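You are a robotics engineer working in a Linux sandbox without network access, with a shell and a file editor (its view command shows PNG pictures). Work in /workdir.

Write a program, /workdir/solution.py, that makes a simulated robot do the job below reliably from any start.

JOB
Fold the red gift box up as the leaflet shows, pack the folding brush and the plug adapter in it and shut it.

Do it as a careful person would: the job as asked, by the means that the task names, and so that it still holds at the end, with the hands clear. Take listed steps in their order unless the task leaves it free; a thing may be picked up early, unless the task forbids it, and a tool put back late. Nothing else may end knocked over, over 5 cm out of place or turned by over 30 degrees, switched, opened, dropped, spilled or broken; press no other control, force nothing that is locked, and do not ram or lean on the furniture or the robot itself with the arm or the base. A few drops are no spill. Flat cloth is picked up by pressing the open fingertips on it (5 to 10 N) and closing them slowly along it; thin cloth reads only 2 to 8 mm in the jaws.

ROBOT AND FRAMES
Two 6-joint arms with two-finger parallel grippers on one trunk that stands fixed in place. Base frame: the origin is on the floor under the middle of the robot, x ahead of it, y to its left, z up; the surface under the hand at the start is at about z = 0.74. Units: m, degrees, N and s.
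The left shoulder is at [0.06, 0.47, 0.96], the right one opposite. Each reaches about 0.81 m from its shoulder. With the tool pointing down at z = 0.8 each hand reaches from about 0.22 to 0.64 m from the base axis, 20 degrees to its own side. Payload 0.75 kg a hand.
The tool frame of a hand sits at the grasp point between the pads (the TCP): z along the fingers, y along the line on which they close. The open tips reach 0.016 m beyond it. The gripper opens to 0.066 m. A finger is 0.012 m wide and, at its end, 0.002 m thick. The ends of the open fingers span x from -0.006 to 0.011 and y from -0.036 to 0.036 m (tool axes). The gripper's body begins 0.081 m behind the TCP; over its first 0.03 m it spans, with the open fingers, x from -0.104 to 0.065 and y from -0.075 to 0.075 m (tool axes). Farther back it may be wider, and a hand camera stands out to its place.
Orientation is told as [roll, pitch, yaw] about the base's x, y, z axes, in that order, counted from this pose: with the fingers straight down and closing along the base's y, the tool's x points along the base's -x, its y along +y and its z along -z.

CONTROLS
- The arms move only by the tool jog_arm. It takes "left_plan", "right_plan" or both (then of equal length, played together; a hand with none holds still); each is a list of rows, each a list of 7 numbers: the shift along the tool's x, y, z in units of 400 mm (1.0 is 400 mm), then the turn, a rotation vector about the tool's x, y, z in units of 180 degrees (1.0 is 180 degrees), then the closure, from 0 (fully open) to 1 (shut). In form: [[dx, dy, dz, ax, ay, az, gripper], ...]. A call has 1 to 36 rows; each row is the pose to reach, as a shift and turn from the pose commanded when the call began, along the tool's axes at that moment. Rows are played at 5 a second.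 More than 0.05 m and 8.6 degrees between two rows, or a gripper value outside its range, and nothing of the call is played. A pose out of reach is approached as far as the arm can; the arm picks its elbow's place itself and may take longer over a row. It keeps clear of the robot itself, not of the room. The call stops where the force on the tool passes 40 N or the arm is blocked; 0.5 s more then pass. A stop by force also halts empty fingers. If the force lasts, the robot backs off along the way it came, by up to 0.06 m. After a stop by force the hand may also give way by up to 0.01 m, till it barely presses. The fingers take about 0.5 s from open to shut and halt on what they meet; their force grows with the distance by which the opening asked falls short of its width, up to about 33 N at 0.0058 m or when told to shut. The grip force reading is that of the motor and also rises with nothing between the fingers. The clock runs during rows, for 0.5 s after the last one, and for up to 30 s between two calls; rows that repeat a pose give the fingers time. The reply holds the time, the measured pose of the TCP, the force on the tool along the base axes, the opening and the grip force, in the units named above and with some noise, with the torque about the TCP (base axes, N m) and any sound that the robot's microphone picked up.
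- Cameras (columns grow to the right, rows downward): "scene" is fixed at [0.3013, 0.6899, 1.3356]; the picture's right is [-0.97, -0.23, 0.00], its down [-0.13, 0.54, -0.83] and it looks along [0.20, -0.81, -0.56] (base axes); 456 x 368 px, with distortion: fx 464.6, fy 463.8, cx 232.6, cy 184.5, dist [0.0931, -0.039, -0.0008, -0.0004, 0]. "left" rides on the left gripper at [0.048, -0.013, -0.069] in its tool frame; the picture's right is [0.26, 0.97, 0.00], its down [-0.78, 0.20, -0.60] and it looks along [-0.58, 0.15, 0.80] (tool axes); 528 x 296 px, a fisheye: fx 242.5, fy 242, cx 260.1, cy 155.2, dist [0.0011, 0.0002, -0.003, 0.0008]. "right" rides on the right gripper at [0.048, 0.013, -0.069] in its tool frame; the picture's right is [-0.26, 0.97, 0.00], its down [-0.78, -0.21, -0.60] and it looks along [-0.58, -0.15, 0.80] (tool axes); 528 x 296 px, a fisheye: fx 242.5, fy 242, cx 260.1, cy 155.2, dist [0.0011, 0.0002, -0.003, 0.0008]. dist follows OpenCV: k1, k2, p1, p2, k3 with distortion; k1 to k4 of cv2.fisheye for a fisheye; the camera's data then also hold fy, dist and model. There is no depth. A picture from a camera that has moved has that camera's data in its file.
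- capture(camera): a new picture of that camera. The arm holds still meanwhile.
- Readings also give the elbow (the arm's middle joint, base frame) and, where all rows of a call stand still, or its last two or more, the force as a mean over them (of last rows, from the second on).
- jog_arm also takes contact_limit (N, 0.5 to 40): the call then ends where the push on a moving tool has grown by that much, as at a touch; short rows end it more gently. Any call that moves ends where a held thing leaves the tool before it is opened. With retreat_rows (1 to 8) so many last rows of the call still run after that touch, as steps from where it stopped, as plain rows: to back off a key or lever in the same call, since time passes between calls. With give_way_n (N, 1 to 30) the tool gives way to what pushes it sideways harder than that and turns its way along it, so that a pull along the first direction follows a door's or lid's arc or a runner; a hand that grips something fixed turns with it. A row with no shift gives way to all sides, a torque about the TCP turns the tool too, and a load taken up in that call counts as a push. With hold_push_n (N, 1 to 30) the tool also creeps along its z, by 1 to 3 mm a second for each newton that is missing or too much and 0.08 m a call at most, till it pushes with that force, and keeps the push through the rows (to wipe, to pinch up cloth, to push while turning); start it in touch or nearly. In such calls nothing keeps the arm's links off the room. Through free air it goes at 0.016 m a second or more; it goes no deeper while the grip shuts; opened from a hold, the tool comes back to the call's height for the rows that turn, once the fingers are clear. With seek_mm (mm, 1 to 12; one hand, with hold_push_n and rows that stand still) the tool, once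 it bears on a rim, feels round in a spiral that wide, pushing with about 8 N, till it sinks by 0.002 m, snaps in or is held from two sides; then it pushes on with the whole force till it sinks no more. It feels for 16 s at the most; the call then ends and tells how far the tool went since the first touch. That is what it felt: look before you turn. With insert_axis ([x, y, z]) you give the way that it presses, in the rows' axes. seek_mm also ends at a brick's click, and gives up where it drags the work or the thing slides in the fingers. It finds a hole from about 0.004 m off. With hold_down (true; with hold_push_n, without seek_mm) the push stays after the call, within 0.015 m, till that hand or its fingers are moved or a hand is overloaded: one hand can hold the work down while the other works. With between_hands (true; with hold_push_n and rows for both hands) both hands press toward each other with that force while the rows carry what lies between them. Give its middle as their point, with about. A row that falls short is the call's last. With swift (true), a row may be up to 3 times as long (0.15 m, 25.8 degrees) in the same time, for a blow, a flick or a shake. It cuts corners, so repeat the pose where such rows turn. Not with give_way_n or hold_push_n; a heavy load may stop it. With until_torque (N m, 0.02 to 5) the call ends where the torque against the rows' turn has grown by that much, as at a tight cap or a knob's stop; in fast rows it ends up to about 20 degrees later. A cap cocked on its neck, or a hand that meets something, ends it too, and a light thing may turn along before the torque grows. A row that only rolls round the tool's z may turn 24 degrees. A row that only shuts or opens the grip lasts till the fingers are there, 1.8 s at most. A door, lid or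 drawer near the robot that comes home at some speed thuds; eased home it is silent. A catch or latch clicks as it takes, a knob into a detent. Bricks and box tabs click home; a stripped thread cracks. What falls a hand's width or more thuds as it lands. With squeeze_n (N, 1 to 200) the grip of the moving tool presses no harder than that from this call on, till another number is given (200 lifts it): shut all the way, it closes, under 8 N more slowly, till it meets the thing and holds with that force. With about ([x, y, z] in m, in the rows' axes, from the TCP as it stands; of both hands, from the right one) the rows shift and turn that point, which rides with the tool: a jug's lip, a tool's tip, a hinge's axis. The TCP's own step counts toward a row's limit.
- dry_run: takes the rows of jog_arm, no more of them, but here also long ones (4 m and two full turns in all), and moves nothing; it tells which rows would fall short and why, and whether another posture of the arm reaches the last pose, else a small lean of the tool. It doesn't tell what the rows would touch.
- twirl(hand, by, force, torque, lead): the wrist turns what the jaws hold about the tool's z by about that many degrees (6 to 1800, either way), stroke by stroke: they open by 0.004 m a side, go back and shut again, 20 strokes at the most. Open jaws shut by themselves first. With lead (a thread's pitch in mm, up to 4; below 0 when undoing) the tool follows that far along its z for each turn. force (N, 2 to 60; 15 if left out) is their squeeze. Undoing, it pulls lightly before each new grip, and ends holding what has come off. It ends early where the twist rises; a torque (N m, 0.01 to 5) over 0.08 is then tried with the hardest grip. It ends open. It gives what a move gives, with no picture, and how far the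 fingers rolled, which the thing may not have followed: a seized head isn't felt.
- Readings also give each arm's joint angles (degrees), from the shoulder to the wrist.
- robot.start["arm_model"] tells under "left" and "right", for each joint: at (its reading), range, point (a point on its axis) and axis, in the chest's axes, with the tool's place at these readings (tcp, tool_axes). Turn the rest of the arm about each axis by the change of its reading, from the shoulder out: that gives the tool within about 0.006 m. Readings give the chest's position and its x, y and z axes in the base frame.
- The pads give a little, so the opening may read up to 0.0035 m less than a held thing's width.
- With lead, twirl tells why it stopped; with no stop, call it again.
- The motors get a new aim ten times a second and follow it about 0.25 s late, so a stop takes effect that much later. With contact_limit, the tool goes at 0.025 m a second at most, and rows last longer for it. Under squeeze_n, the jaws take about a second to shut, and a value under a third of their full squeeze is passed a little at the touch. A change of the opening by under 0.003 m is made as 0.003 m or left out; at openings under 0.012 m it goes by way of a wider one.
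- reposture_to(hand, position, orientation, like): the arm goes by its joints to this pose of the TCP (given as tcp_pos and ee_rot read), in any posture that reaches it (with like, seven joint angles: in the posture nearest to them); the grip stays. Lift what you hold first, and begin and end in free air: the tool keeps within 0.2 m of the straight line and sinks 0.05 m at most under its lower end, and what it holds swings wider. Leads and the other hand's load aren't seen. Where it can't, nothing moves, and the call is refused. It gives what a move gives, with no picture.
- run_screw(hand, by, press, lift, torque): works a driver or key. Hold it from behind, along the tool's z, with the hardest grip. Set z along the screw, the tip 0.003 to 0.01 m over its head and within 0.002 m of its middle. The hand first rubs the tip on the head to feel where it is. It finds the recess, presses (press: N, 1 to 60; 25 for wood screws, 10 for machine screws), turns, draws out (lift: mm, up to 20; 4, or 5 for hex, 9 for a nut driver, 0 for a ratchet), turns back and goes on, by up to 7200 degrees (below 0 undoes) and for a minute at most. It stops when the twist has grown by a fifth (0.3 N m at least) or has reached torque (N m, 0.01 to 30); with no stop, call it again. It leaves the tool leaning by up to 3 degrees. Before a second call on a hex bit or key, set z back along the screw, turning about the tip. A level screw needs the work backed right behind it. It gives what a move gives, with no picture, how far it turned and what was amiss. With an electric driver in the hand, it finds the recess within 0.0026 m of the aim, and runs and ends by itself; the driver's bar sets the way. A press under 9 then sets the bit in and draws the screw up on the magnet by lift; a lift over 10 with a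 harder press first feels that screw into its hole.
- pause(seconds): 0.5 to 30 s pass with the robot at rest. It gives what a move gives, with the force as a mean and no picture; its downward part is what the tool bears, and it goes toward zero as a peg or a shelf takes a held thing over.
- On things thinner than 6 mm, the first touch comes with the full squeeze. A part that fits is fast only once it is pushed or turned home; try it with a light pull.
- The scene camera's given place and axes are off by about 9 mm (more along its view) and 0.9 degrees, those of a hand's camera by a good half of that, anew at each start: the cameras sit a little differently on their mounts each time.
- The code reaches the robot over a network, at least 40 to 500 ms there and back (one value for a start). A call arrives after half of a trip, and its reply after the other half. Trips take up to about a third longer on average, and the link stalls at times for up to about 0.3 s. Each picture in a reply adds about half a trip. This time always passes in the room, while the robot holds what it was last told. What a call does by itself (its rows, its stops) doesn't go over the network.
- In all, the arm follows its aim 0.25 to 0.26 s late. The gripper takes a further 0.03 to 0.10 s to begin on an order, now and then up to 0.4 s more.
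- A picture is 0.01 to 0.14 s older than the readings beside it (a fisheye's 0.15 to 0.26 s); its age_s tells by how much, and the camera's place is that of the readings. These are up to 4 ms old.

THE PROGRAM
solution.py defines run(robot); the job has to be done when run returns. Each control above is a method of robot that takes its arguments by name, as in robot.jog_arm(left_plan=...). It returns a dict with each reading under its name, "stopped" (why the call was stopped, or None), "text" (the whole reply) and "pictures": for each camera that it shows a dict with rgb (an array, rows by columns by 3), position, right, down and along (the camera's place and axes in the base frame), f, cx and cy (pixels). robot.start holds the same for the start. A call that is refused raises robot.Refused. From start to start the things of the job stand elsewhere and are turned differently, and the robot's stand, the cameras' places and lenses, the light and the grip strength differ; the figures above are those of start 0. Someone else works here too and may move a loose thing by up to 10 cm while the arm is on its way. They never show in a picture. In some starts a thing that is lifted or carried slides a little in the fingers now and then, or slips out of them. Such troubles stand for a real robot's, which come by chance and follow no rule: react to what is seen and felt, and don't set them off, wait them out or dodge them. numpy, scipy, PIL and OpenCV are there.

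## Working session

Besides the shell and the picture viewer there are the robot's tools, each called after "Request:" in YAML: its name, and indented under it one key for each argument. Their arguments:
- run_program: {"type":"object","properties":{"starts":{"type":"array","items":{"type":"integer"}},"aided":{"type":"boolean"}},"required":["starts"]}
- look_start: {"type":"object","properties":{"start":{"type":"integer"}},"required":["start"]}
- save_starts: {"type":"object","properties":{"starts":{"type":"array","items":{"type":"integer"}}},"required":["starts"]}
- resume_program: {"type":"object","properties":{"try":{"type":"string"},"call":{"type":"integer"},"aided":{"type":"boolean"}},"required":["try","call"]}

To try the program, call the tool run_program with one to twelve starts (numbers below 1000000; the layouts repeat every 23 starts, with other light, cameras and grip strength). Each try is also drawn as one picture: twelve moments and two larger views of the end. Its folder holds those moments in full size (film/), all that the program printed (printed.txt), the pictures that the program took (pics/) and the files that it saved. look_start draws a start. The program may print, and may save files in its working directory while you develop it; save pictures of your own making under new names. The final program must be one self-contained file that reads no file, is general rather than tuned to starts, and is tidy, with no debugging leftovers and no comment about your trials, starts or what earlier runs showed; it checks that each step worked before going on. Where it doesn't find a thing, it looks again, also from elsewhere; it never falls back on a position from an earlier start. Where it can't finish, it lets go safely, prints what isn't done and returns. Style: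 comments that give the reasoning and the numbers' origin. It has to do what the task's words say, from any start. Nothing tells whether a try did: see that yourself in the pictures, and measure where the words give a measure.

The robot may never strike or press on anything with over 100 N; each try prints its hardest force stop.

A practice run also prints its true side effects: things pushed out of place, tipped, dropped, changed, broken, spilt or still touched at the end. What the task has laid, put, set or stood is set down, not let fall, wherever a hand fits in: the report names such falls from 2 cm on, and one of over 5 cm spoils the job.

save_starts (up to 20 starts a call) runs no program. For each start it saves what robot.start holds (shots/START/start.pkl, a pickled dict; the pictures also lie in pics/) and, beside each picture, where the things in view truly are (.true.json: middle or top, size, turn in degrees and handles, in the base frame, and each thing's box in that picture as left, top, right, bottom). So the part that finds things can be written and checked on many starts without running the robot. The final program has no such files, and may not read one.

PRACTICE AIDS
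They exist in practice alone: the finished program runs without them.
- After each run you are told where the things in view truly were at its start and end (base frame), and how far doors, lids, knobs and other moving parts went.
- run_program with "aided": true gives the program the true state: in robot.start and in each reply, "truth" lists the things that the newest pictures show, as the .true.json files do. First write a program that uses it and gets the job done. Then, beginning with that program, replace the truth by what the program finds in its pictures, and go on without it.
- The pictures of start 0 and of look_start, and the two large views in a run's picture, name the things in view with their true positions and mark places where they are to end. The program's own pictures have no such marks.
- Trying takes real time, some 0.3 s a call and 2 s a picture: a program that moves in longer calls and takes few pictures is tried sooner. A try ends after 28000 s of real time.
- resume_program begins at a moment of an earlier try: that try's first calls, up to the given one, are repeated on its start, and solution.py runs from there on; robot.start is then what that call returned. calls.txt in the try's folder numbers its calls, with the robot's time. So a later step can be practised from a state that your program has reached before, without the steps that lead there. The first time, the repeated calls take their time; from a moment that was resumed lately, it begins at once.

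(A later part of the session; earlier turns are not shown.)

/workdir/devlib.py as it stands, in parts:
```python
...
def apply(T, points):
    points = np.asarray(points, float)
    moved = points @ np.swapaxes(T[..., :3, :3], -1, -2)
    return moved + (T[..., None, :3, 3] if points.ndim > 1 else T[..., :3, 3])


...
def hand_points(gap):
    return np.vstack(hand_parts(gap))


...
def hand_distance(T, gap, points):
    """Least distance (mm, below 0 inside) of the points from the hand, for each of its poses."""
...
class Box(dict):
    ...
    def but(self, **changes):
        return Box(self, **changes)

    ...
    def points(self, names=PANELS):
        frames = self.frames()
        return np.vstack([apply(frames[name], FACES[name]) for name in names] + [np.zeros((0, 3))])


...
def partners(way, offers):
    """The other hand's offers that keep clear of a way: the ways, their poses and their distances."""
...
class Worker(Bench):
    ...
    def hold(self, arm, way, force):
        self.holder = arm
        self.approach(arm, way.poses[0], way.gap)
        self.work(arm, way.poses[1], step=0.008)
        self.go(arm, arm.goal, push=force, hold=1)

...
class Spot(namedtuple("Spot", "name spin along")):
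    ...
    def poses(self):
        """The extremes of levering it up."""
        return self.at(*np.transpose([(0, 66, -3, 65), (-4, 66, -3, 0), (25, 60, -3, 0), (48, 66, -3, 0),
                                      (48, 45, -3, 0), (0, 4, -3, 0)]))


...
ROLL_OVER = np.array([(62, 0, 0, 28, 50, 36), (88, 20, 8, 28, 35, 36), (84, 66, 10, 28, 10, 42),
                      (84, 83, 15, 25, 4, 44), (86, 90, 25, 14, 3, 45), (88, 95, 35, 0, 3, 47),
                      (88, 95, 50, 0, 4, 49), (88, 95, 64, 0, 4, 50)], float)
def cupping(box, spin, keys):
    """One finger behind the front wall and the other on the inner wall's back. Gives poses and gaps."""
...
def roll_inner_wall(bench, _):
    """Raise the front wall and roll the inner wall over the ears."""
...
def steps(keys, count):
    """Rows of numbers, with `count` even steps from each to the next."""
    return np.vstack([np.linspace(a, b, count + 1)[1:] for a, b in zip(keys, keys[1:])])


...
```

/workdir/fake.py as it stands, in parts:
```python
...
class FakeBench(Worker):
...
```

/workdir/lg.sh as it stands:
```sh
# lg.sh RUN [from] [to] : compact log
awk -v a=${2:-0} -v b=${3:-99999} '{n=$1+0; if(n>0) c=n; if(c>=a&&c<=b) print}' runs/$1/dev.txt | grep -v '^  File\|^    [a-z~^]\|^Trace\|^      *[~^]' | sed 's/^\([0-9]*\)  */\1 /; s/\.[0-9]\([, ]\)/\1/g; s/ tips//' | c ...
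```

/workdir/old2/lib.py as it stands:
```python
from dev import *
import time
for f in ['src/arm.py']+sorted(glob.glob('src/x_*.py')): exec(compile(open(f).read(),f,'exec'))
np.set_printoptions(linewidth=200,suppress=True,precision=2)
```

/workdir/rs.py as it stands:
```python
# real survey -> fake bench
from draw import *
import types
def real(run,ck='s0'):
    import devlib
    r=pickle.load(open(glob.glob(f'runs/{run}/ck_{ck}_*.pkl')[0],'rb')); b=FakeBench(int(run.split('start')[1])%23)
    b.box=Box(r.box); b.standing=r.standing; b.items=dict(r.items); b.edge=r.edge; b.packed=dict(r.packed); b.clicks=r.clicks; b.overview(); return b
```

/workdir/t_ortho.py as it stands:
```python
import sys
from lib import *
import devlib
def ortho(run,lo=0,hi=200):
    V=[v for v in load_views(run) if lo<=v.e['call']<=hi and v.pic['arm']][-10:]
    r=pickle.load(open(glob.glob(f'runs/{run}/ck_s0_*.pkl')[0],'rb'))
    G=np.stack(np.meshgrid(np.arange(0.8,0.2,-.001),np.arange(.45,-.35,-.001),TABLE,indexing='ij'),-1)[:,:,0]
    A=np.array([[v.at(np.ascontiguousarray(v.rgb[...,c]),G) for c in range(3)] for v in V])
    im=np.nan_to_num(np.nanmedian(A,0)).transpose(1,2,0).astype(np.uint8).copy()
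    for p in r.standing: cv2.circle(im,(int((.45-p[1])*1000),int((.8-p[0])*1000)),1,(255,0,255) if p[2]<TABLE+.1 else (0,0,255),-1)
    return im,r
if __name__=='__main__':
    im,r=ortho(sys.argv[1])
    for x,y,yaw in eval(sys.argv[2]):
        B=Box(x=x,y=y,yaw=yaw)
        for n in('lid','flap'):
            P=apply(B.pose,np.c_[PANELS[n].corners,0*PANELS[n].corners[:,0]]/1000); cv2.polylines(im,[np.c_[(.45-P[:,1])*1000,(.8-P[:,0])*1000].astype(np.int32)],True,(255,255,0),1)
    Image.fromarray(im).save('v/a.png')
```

```bash
cd /workdir; cat > st.sh <<'E'
# st.sh RUN K [maxlines] : log of stage K
awk -v k=$2 '/^== /{on=($2==k)} on' runs/$1/dev.txt | grep -v '^  File\|^    [a-z~^]\|^Trace\|^      *[~^]\|grip [lr]\|^MARK' | sed 's/^\([0-9]*\)  */\1 /; s/\.[0-9]\([, ]\)/\1/g; s/ tips//' | cut -c1-${W:-150} | head -${3:-60}
E
sh st.sh 088_start4 4 32; echo; sh st.sh 088_start12 4 60 | cut -c1-140
```

```text
== 4 raise it and roll the inner wall over
435 glance r 0.031 1 -0 -0 
436 r off 0,0,1 -105,3,15 -86,3,15 F 1,1,2 gap 19 (419 -70 31.4) front=22
437 r off 0,-0,-1 -98,2,14 -96,2,14 F -3,-1,2 gap 2 (420 -69 31.6) front=22
438 r off -0,1,-0 -98,2,14 -96,2,14 F -5,-3,1 gap 2 (391 -48 30.1) front=21
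439 r off 1,1,0 -106,3,15 -86,3,15 F -1,-1,1 gap 19 (391 -48 30.1) front=21
440 r off -0,1,0 -107,2,73 -88,3,73 F -1,-0,-3 gap 19 (391 -48 30.1) front=21
446 look 0.007 0.007 (385 -47 30.2) front=21 | err -6 1 0 
446 shifted (385 -47 30.2) front=21 | err -6 1 0 
446 station R -1
450 glance l 0.026 -0 0 0 
451 l off -0,-0,1 15,15,7 22,22,7 F 0,7,3 gap 10 (391 -48 30.1) front=21
452 l off -1,-1,0 15,14,6 22,22,6 F -1,1,13 gap 10 (391 -48 30.1) front=21
456 r off -1,-2,-2 -5,-180,13 -5,-184,11 F -3,1,2 gap 4 (391 -48 30.1) front=21
457 r off 1,-4,-1 -3,-135,74 -3,-138,72 F 7,-3,-1 gap 3 (391 -48 30.0) front=47 rim=6 inner=5
458 r off 1,-4,1 -2,-122,85 -2,-166,62 F -4,-0,1 gap 50 (391 -48 30.1) front=54 rim=7 inner=6
459 r off 2,-7,2 -2,-54,99 -2,-107,71 F -0,-2,3 gap 60 (391 -48 30.0) rim=8 inner=7
460 r off 3,-8,3 -1,-30,80 -1,-86,50 F 1,-3,5 gap 63 (391 -48 30.0) rim=44 inner=13
461 r off 5,-12,17 -1,-29,77 -0,-83,51 F -16,-9,24 gap 58 (392 -47 30.4) rim=54 inner=9
462 l off 0,-0,-2 1,24,38 9,31,38 F -1,-7,-4 gap 10 (387 -43 31.0) rim=75 inner=12 RFE=93
466 r off 2,-2,2 -1,-24,45 -1,-75,32 F -6,-2,5 gap 53 (386 -44 30.9) rim=98 inner=13
467 r off 2,2,3 -1,-21,33 -1,-71,33 F -6,-2,6 gap 49 (386 -45 30.9) rim=98 inner=27
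468 r off 0,2,1 -2,-22,20 -2,-64,20 F 2,2,5 gap 41 (389 -51 30.8) rim=98 inner=40
469 r off 0,2,1 -2,-32,13 -2,-63,13 F 1,1,6 gap 31 (390 -52 30.7) rim=98 inner=54
470 r off 1,-0,4 -2,-35,12 -2,-64,12 F -7,-3,6 gap 28 (390 -50 30.7) rim=98 inner=59
471 r off 2,2,4 -2,-37,12 -2,-64,12 F 5,2,1 gap 26 (390 -49 30.9) rim=97 inner=62
472 r off 2,3,4 -2,-39,13 -2,-63,13 F 7,3,-1 gap 23 (390 -49 31.0) rim=95 inner=67
473 r off 2,3,5 -2,-43,13 -2,-64,13 F 4,2,-1 gap 20 (390 -50 30.7) rim=86 inner=79
474 r off 1,4,4 -2,-45,13 -2,-64,13 F 7,3,0 gap 18 (390 -50 30.7) rim=81 inner=87
475 r off 2,5,4 -2,-46,13 -2,-64,13 F 7,3,0 gap 17 (390 -50 30.8) rim=79 inner=90
Starting the step over: the inner wall did not come to the front wall.
476 r off 1,2,4 -2,-30,13 -2,-64,13 F 3,2,-1 gap 33 (395 -59 30.7) rim=79 inner=74

== 4 raise it and roll the inner wall over
425 station R -1
429 glance l 0.017 -1 0 0 
430 l off 0,-0,-0 -13,34,5 -2,34,5 F -4,7,2 gap 10 (378 -52 9.3) front=22
431 l off -0,-0,-2 -13,34,3 -3,34,3 F 1,-1,13 gap 10 (378 -52 9.3) front=21
435 r off -2,-1,-0 -10,-179,15 -10,-183,14 F -3,1,2 gap 4 (378 -52 9.3) front=21
436 r off 1,-3,-2 -6,-134,73 -6,-138,71 F -0,-1,-4 gap 3 (378 -52 9.3) front=49 rim=6 inner=5
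437 r off 1,-3,-0 -6,-120,84 -6,-164,61 F 5,2,-3 gap 49 (378 -52 9.3) front=55 rim=7 inner=6
438 r off 3,-4,-0 -4,-51,97 -5,-105,69 F -5,-6,3 gap 60 (378 -52 9.3) rim=12 inner=10
439 r off 4,-5,1 -4,-27,78 -4,-83,48 F -5,-6,4 gap 63 (378 -52 9.3) rim=51 inner=13 RFE=94
440 r off 4,-5,-0 -3,-21,59 -4,-76,34 F -4,-5,5 gap 60 (378 -52 9.3) rim=78 inner=13 RFE=96 LFE=94
441 l off -0,0,-1 -12,47,41 -2,47,41 F 3,-7,-4 gap 10 (377 -50 9.3) rim=79 inner=12 RFE=96 LFE=94
445 r off 3,-2,1 -4,-20,44 -4,-73,31 F -4,-4,5 gap 54 (376 -50 9.4) rim=97 inner=14 RFE=93 LFE=94
446 r off 1,2,1 -5,-17,31 -5,-66,30 F -4,-4,5 gap 48 (376 -51 9.4) rim=98 inner=26 LFE=93
447 r off 0,1,-0 -6,-24,19 -5,-65,19 F 1,2,6 gap 40 (376 -53 9.4) rim=98 inner=42
448 r off -0,2,1 -6,-34,13 -6,-65,13 F 1,2,5 gap 31 (376 -53 9.8) rim=98 inner=56
449 r off 2,1,2 -5,-36,11 -5,-65,11 F -5,-5,4 gap 29 (377 -51 9.9) rim=98 inner=59
 450 NOTE stopped in row 3 (right hand): the held thing left the tool; the commanded pose is now the measured one
451 r off 4,2,7 -5,-41,16 -5,-65,16 F 2,2,-4 gap 23 (378 -49 10.2) rim=91 inner=72 UP2,1
 452 NOTE stopped in row 3 (right hand): the held thing left the tool; the commanded pose is now the measured one
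453 r off 6,3,12 -5,-45,20 -6,-65,20 F 0,1,-2 gap 20 (381 -48 10.3) rim=81 inner=84
454 r off 6,5,12 -5,-48,20 -5,-65,20 F 5,4,-1 gap 17 (381 -47 10.2) rim=80 inner=89
455 r off 7,6,13 -5,-51,22 -5,-65,22 F 5,5,-2 gap 13 (381 -46 10.4) rim=72 inner=101
456 r off 6,6,12 -5,-51,21 -5,-64,21 F 5,5,-2 gap 13 (380 -47 10.2) rim=72 inner=101
Starting the step over: the inner wall did not come to the front wall.
457 r off 6,4,12 -5,-45,20 -5,-74,20 F 5,5,-2 gap 29 (380 -47 10.2) rim=72 inner=101
458 r off 5,3,9 -6,-47,58 -6,-76,58 F 0,0,-4 gap 29 (380 -47 10.2) rim=72 inner=101
465 look 0.003 0.003 (372 -44 10.0)  | err -8 3 -0 rim+10
```

```bash
cd /workdir; for r in 086_start0 086_start1 086_start2 086_start3 088_start7 088_start9 088_start10; do echo $r; W=110 sh st.sh $r 4 200 | awk '/gap 3[01] .*rim=9/{on=1} on' | grep -v 'glance\|station' | head -11; done
```

```text
086_start0
605 r off -0,0,0 0,-36,12 1,-66,12 F 0,2,5 gap 30 (324 -96 -0.2) rim=98 inner=57
606 r off 1,0,2 1,-35,10 1,-66,10 F -4,-5,5 gap 30 (325 -95 -0.2) rim=97 inner=59
607 r off -0,1,2 1,-40,11 1,-66,10 F 3,5,-3 gap 25 (324 -94 -0.3) rim=96 inner=64
608 r off 1,3,4 1,-45,12 1,-66,12 F 2,4,-1 gap 21 (325 -92 0.0) rim=86 inner=79
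609 r off 1,3,4 1,-48,13 1,-66,12 F 3,5,-1 gap 18 (325 -93 0.0) rim=79 inner=90
610 r off 1,2,3 1,-53,12 1,-66,12 F 3,5,-1 gap 13 (325 -94 0.1) rim=71 inner=103
611 r off 1,1,3 1,-57,12 1,-66,11 F 3,5,-1 gap 8 (325 -94 0.3) rim=70 inner=110
612 r off 1,1,3 1,-57,11 1,-66,11 F 3,4,-2 gap 8 (325 -94 0.1) rim=71 inner=110
613 r off 1,0,4 1,-58,11 1,-66,11 F -1,-0,14 gap 8 (325 -94 0.1) rim=72 inner=108
614 r off 1,0,4 1,-58,10 1,-66,10 F -1,-0,22 gap 8 (325 -94 0.0) 
 615 NOTE heard: click, click
086_start1
384 r off 0,-1,-2 0,-38,10 0,-69,10 F 0,1,4 gap 31 (356 -31 -11.2) rim=97 inner=59
385 r off 2,-0,0 0,-39,9 0,-69,9 F -3,-6,2 gap 29 (358 -29 -11.1) rim=97 inner=61
386 r off 3,1,3 0,-46,12 0,-69,12 F 2,5,-1 gap 23 (359 -27 -10.9) rim=88 inner=77
387 r off 3,2,3 0,-48,12 0,-69,12 F 2,6,-0 gap 21 (359 -27 -10.8) rim=84 inner=83
388 r off 2,3,3 0,-51,12 0,-69,12 F 3,7,-0 gap 17 (359 -27 -11.0) rim=76 inner=94
 389 NOTE stopped in row 2 (right hand): the held thing left the tool; the commanded pose is now the measured 
390 r off 3,6,9 1,-56,18 1,-69,18 F 3,7,-3 gap 12 (359 -23 -11.0) rim=70 inner=109
391 r off 3,6,10 2,-60,18 2,-69,18 F 3,6,0 gap 8 (359 -23 -11.0) rim=71 inner=109
392 r off 3,6,10 2,-60,18 2,-69,18 F 3,7,0 gap 8 (359 -23 -11.1) rim=72 inner=109
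393 r off 3,6,10 2,-60,18 2,-68,18 F 2,4,10 gap 8 (359 -23 -11.1) rim=72 inner=108
394 r off 3,6,11 2,-60,18 2,-68,17 F -1,-2,19 gap 8 (359 -23 -11.1) rim=73 inner=107
086_start2
466 r off 0,0,0 -7,-38,13 -7,-70,13 F 0,1,5 gap 31 (378 -113 0.5) rim=98 inner=56
467 r off 4,3,2 -7,-39,11 -7,-69,10 F -1,-2,4 gap 29 (380 -108 1.2) rim=98 inner=59
468 r off 0,2,2 -7,-43,11 -7,-69,11 F 2,3,-1 gap 26 (377 -110 0.8) rim=97 inner=63
469 r off 0,3,3 -7,-46,11 -7,-69,11 F 4,5,-1 gap 23 (377 -110 0.9) rim=90 inner=73
470 r off 1,3,4 -7,-51,12 -7,-69,12 F 2,3,-1 gap 18 (377 -109 0.9) rim=80 inner=88
471 r off 1,3,4 -7,-56,12 -7,-69,12 F 2,3,-1 gap 13 (378 -108 0.9) rim=70 inner=104
472 r off 1,3,3 -7,-60,12 -7,-69,12 F 2,3,-1 gap 8 (378 -109 0.7) rim=71 inner=109
473 r off 1,2,3 -7,-60,12 -7,-69,12 F 1,2,-1 gap 8 (378 -109 0.6) rim=71 inner=109
474 r off 2,2,4 -7,-61,11 -7,-69,11 F -1,1,13 gap 8 (378 -109 0.6) rim=73 inner=108
 475 NOTE heard: click, click
475 r off 1,2,4 -7,-60,10 -7,-69,10 F -0,1,20 gap 8 (378 -109 0.6) 
086_start3
409 r off -0,1,-0 -0,-35,12 -0,-67,12 F -0,3,5 gap 31 (311 -11 -11.6) rim=98 inner=56
410 r off 1,1,2 -1,-37,10 -1,-67,10 F -2,-7,3 gap 30 (312 -9 -11.4) rim=98 inner=59
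411 r off 1,1,2 -0,-41,11 -0,-67,11 F 2,7,-2 gap 25 (312 -9 -11.3) rim=96 inner=64
412 r off 1,3,4 -0,-45,12 -0,-66,12 F 2,6,-2 gap 21 (312 -8 -11.2) rim=86 inner=78
413 r off 1,2,4 -0,-48,13 -0,-66,13 F 1,5,-1 gap 17 (311 -9 -11.2) rim=78 inner=91
 414 NOTE stopped in row 3 (right hand): the held thing left the tool; the commanded pose is now the measured 
415 r off 2,4,8 -0,-55,17 -0,-67,17 F 1,6,-4 gap 11 (313 -5 -11.0) rim=70 inner=107 UP3,1
416 r off 2,5,9 -1,-56,17 -1,-66,17 F 2,5,0 gap 9 (314 -6 -11.1) rim=70 inner=109 UP3,1
417 r off 2,5,9 -0,-58,17 -0,-66,17 F 1,5,0 gap 8 (314 -6 -11.1) rim=72 inner=108 UP4,0
418 r off 2,2,5 -0,-57,12 -0,-66,12 F 0,2,4 gap 8 (313 -9 -11.0) rim=73 inner=107
419 r off 2,2,6 -0,-58,12 -0,-66,12 F -1,-2,15 gap 8 (313 -9 -11.0) rim=74 inner=106
088_start7
588 l off 0,1,-1 2,-63,12 2,-31,12 F 0,2,5 gap 31 (349 151 -157.0) rim=98 inner=56
589 l off -1,-0,1 2,-63,9 2,-33,9 F 2,-5,5 gap 29 (350 150 -156.9) rim=98 inner=60
590 l off 0,1,1 2,-63,10 2,-37,10 F -1,5,-2 gap 26 (350 149 -157.0) rim=96 inner=64
591 l off -0,2,2 2,-63,11 2,-41,11 F -1,5,-2 gap 22 (351 149 -157.2) rim=86 inner=79
592 l off 0,3,3 2,-63,11 2,-44,11 F -1,6,-2 gap 19 (350 149 -157.2) rim=80 inner=88
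593 l off -0,4,3 2,-63,11 2,-49,11 F -1,5,-1 gap 14 (351 147 -157.1) rim=72 inner=102
594 l off -0,2,2 2,-62,11 2,-54,11 F -1,4,-1 gap 8 (350 148 -157.2) rim=71 inner=109
595 l off -0,1,2 2,-63,11 2,-54,11 F -0,2,-1 gap 8 (350 149 -157.3) rim=71 inner=109
596 l off -0,1,3 2,-63,11 2,-55,11 F 1,-0,16 gap 8 (350 149 -157.2) rim=73 inner=107
 597 NOTE heard: click, click
597 l off -0,1,3 2,-63,10 2,-54,10 F 2,-2,23 gap 8 (350 149 -157.2) 
088_start9
436 r off 0,1,0 -2,-39,13 -2,-69,13 F 0,2,6 gap 30 (340 -77 0.9) rim=98 inner=56
437 r off 2,1,2 -2,-38,10 -2,-69,10 F -4,-6,6 gap 30 (341 -76 1.0) rim=98 inner=57
438 r off 2,2,2 -2,-44,11 -2,-70,10 F 4,5,-2 gap 26 (341 -74 1.1) rim=97 inner=64
439 r off 1,3,3 -2,-47,12 -2,-69,12 F 4,5,-1 gap 22 (341 -74 1.0) rim=88 inner=76
440 r off 3,2,3 -2,-51,12 -2,-69,12 F 3,5,-1 gap 18 (342 -75 1.2) rim=79 inner=90
441 r off 3,3,3 -2,-53,12 -2,-69,12 F 3,4,-1 gap 15 (342 -75 1.2) rim=74 inner=98
442 r off 2,2,2 -2,-57,11 -2,-69,11 F 4,5,-1 gap 12 (342 -76 1.2) rim=70 inner=106
443 r off 2,1,2 -2,-60,11 -2,-69,11 F 3,4,-2 gap 8 (342 -75 1.1) rim=70 inner=110
444 r off 2,0,2 -2,-60,11 -2,-69,11 F 3,3,-2 gap 8 (342 -76 1.1) rim=71 inner=110
445 r off 2,0,3 -2,-60,11 -2,-69,11 F -2,-1,14 gap 8 (342 -76 1.1) rim=72 inner=109
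446 r off 2,0,4 -2,-60,10 -2,-69,10 F -0,0,21 gap 8 (342 -76 1.1) rim=75 inner=105
088_start10
438 r off -0,1,0 6,-36,12 5,-67,12 F 0,2,5 gap 30 (349 -173 1.0) rim=98 inner=56
439 r off 3,2,2 6,-39,11 6,-67,11 F -3,-3,4 gap 28 (352 -169 0.9) rim=98 inner=60
 440 NOTE stopped in row 3 (right hand): the held thing left the tool; the commanded pose is now the measured 
441 r off 3,2,7 6,-42,16 6,-68,15 F 2,3,-3 gap 25 (352 -169 1.2) rim=92 inner=68 UP2,1
442 r off 3,4,8 6,-46,16 6,-68,16 F 2,2,-3 gap 21 (352 -167 1.1) rim=87 inner=78 back=2 UP2,2
443 r off 3,6,9 6,-49,17 6,-67,17 F 3,4,-2 gap 18 (353 -167 1.1) rim=81 inner=87 back=2 UP2,2
444 r off 3,4,9 6,-53,18 6,-68,17 F 2,3,-2 gap 14 (352 -168 1.1) rim=73 inner=99 back=2 UP2,2
445 r off 3,5,9 6,-54,17 6,-68,17 F 3,3,-2 gap 13 (352 -169 1.2) rim=72 inner=102 back=2 UP2,2
Starting the step over: the inner wall did not come to the front wall.
446 r off 3,5,9 6,-46,17 6,-75,17 F -0,-1,0 gap 29 (352 -169 1.3) rim=72 inner=102
447 r off 5,4,8 8,-46,57 8,-75,57 F 1,1,-4 gap 29 (352 -169 1.3) rim=72 inner=102
```

```bash
cd /workdir; cat > t1.py <<'E'
from rs import *
import devlib
r=pickle.load(open(glob.glob('runs/088_start4/ck_s4_*.pkl')[0],'rb'))
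b=real('088_start4','s4'); b.box=b.box.but(x=385,y=-47,yaw=30.2)
for a,c in zip(b.arms,r.arms): a.err=c.err
st=FakeBench.station
def station(s,ways,offers):
    r=st(s,ways,offers); arm,spin,hold=r
    T=hold.poses[-1]; print(arm.hand,spin,T[:3,3]*1000,T[:3,2])
    for key in steps(list(ROLL_OVER[:4]),3):
        P,g=cupping(s.box,spin,key[None]); 
        print(key,'wall %.0f'%hand_distance(T,10,s.box.but(front=key[0],rim=key[1],inner=key[2]).points(['inner'])),'hand %.0f'%hand_distance(T,10,apply(P[0],hand_points(g[0]))))
    swept=np.vstack([s.box.but(front=k[0],rim=k[1],inner=k[2]).points(['inner']) for k in steps(list(ROLL_OVER[:4]),3)])
    d=np.array([hand_distance(o.poses[-1],10,swept) for o in offers]); p=partners([w for w in ways if w.choice==spin][0],offers)
    d2=np.array([hand_distance(o.poses[-1],10,swept) for o in p[0]])
    print(len(offers),(d>5).sum(),len(d2),(d2>5).sum(),(d2>10).sum()); raise SystemExit
FakeBench.station=station
roll_inner_wall(b,0)
E
python3 t1.py
```

```text
right -1 [17.2 22.8 18.2] [ 0.4 -0.4 -0.8]
[70.7  6.7  2.7 28.  45.  36. ] wall 69 hand 81
[79.3 13.3  5.3 28.  40.  36. ] wall 50 hand 63
[88. 20.  8. 28. 35. 36.] wall 26 hand 47
[86.7 35.3  8.7 28.  26.7 38. ] wall 11 hand 39
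[85.3 50.7  9.3 28.  18.3 40. ] wall -0 hand 30
[84. 66. 10. 28. 10. 42.] wall 1 hand 25
[84.  71.7 11.7 27.   8.  42.7] wall 6 hand 25
[84.  77.3 13.3 26.   6.  43.3] wall 11 hand 23
[84. 83. 15. 25.  4. 44.] wall 13 hand 22
962 41 48 13 11
```

```bash
cd /workdir; sh lg.sh 088_start7 176 222 | grep -v 'grip [lr]'| cut -c1-120; echo; sh lg.sh 088_start7 548 556| cut -c1-120; echo;  sh lg.sh 088_start10 463 471| cut -c1-120; echo; sh lg.sh 088_start10 621 629| cut -c1-120
```

```text
176 r off -0,-1,-1 118,-6,14 80,-6,14 F 0,-1,2 gap 38 (279 -65 -29.9) RS=73
177 r off -1,-2,-2 102,-6,13 91,-6,13 F 1,5,-2 gap 10 (272 -60 -30.6) RS=75
178 r off -2,-2,-2 91,-7,13 89,-7,13 F 1,3,0 gap 2 (277 -64 -30.1) 
179 r off 51,-19,-9 89,30,6 87,30,6 F 7,-26,4 gap 2 (355 -59 -6.7) back=2 LBE=2 UP2,2
180 r off -0,0,-1 130,39,13 92,37,13 F 7,11,-3 gap 38 (340 -61 -9.1) RS=69
181 r off -0,0,-1 130,39,72 92,37,72 F 0,1,-2 gap 38 (340 -61 -9.1) RS=69
187 look 0.080 0.080 0.001 0.001 (337 -64 -9.8) RS=68 | err -3 -4 -0 
187 shifted (337 -64 -9.8) RS=68 | err -3 -4 -0 
 find plug 0.57 [578 -71.9]
 find plug 0.62 [576 -71.5]
194 r off -2,-1,-2 213,52,4 256,2,4 F -6,-7,2 gap 66 (340 -61 -9.1) RS=69
195 r off -1,-1,-2 223,41,3 247,12,4 F -3,-3,1 gap 37 (340 -61 -9.1) RS=69
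196 r off -1,-1,-2 223,41,3 247,12,4 F -7,-8,2 gap 37 (340 -61 -9.1) RS=69
197 r off -0,4,2 249,-20,7 273,-49,7 F 0,2,5 gap 37 (340 -61 -9.1) RS=69
198 r off -0,0,-2 240,-12,4 282,-63,4 F -1,-0,2 gap 66 (340 -61 -9.1) RS=69
199 r off 2,1,-1 242,-11,49 284,-63,49 F 0,1,-3 gap 66 (340 -61 -9.1) RS=69
203 glance r 0.003 -2 1 -0 
204 r off -1,-1,0 -23,-33,4 11,23,4 F -0,-1,2 gap 66 (340 -61 -9.1) RS=69
205 r off -2,-1,-1 -23,-33,3 10,23,3 F -1,-4,10 gap 66 (340 -61 -9.1) RS=69
206 r off -0,-0,-1 -34,111,2 28,92,2 F -2,-11,10 gap 66 (335 -50 -12.9) RS=69
207 r off -1,-2,1 -37,106,34 25,87,34 F -9,6,-3 gap 66 (334 -50 -12.9) RS=69
213 look 0.001 0.001 (331 -54 -13.5) RS=68 | err -3 -4 -0 
213 shifted (331 -54 -13.5) RS=68 | err -3 -4 -0 
216 glance r 0.000 -3 -1 -0 
217 r off -1,1,0 77,-6,15 117,-6,15 F 1,0,3 gap 40 (334 -50 -12.9) RS=69
218 r off -1,0,-1 91,-6,14 103,-6,14 F 4,6,-3 gap 12 (324 -47 -13.6) RS=73
219 r off -2,0,-0 88,-7,15 90,-7,15 F 3,5,0 gap 2 (331 -48 -13.3) 
 220 NOTE stopped in row 27 (right hand): the force on the tool passed its limit at 40 N (the readings are from after th
220 r off 0,0,0 87,15,17 107,-6,19 F -1,-2,-0 gap 30 (264 -5 -33.4) back=2 RS=82 LBE=2 UP4,3
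Starting the step over: the arm was stopped: stopped in row 27 (right hand): the force on the tool passed its limit at 4
221 r off -4,3,4 80,27,21 111,-6,23 F 2,-2,-1 gap 46 (264 -5 -33.9) RS=77
222 r off -4,3,12 79,30,69 110,-3,70 F -1,0,-3 gap 46 (264 -5 -33.9) RS=73

549 l off 2,-1,-1 1,-183,14 1,-180,16 F 2,-2,2 gap 3 (343 156 -154.2) front=21
550 l off -1,-3,-2 -1,-137,71 -1,-134,73 F 0,-3,-4 gap 3 (343 156 -154.2) front=46 rim=7 inner=7
551 l off -1,-1,-0 -1,-163,61 -0,-119,84 F -3,3,-3 gap 49 (343 156 -154.2) front=55 rim=7 inner=7
552 l off -1,-2,-1 -0,-103,68 0,-49,97 F 2,-7,3 gap 60 (343 156 -154.1) rim=13 inner=10
553 l off -2,-2,3 0,-83,50 0,-28,80 F 3,-17,15 gap 62 (345 154 -154.8) rim=51 inner=9
 554 NOTE stopped in row 5 (left hand): the force on the tool passed its limit at 41 N (the readings are from after the 
554 l off 0,0,0 1,-83,50 0,-27,79 F -2,-1,1 gap 62 (350 150 -156.0) rim=55 inner=7
Starting the step over: the arm was stopped: stopped in row 5 (left hand): the force on the tool passed its limit at 41 
555 l off -0,0,0 1,-85,50 1,-26,80 F 0,-3,-1 gap 65 (351 150 -156.1) rim=54 inner=7
556 l off -0,3,4 1,-102,89 1,-44,120 F -3,5,-4 gap 65 (351 149 -155.9) front=54 rim=27

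463 r off -0,0,0 5,-67,9 5,-53,9 F 3,3,-0 gap 14 (352 -171 1.2) rim=71 inner=102
464 r off -1,-0,0 4,-67,9 4,-59,9 F 3,3,0 gap 8 (352 -171 1.2) rim=71 inner=110
465 r off -1,-0,0 4,-67,9 4,-59,9 F 2,2,0 gap 8 (352 -171 1.2) rim=71 inner=109
465 grip r off -1,-0,0 4,-67,9 4,-59,9 F 2,2,0 gap 8 (352 -171 1.2) rim=71 inner=109
466 r off -1,-0,1 4,-67,9 4,-58,9 F -1,-0,11 gap 8 (352 -172 1.2) rim=71 inner=109
467 r off -1,-0,2 4,-67,8 4,-58,8 F -2,-0,20 gap 8 (352 -172 1.2) rim=72 inner=108
468 r off -1,-1,3 5,-67,8 5,-59,8 F -3,-1,26 gap 8 (352 -172 1.2) rim=76 inner=105
 469 NOTE heard: click, click
469 r off -0,-0,3 5,-67,8 5,-58,8 F -3,-2,32 gap 8 (352 -172 1.2) 
 470 NOTE stopped in row 2 (right hand): the force on the tool passed its limit at 40 N (the readings are from after the
470 r off 0,0,0 2,-80,2 2,-54,2 F 1,1,4 gap 26 (352 -172 1.3) 
Starting the step over: the arm was stopped: stopped in row 2 (right hand): the force on the tool passed its limit at 40
471 r off 1,1,0 2,-92,2 3,-50,1 F 2,1,-1 gap 42 (352 -167 1.3) 

621 l off 0,-0,-0 10,304,1 10,238,2 F -1,-0,2 gap 65 (288 10 0.7) RW=72 LW=72
622 l off 1,-0,-1 11,304,0 10,238,2 F -1,2,25 gap 65 (288 10 0.7) RW=72 LW=72
623 l off 0,-2,-1 10,294,0 10,238,2 F -2,9,22 gap 55 (289 9 0.8) RW=72 LW=72
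624 l off 0,-2,-1 10,294,0 10,238,2 F -2,8,23 gap 55 (289 9 0.8) RW=72 LW=72
624 grip l off 0,-2,-1 10,294,0 10,238,2 F -2,8,23 gap 55 (289 9 0.8) RW=72 LW=72
624 anchor 0 -1  err 8 -0 -0 RW+9
625 l off 0,-2,-1 10,289,20 9,238,2 F -6,13,28 gap 54 (289 8 0.7) flap=24 RW=72 LW=72
626 l off 1,-4,-2 10,273,40 10,237,3 F -5,12,30 gap 51 (290 6 1.0) flap=55 RW=72 LW=72
 627 NOTE stopped in row 2 (left hand): the force on the tool passed its limit at 44 N (the readings are from after the 
627 l off 0,0,0 10,280,50 10,237,3 F -1,3,-0 gap 63 (290 5 0.7) flap=28 RW=72 LW=72
Starting the step over: the arm was stopped: stopped in row 2 (left hand): the force on the tool passed its limit at 44 
628 l off 2,-3,2 8,271,80 8,225,32 F -0,1,-3 gap 66 (295 -17 0.9) flap=28 RW=72 LW=72
```

```bash
cd /workdir; python3 t_ortho.py 088_start7 "[(352,-63,-6.7),(261,-9,-33.4)]" >/dev/null 2>&1; grep -n "MARK s0" runs/088_start7/dev.txt
```

```text
4:MARK s0 105 pics 35 wall 73 cpu 15 sim 177
```

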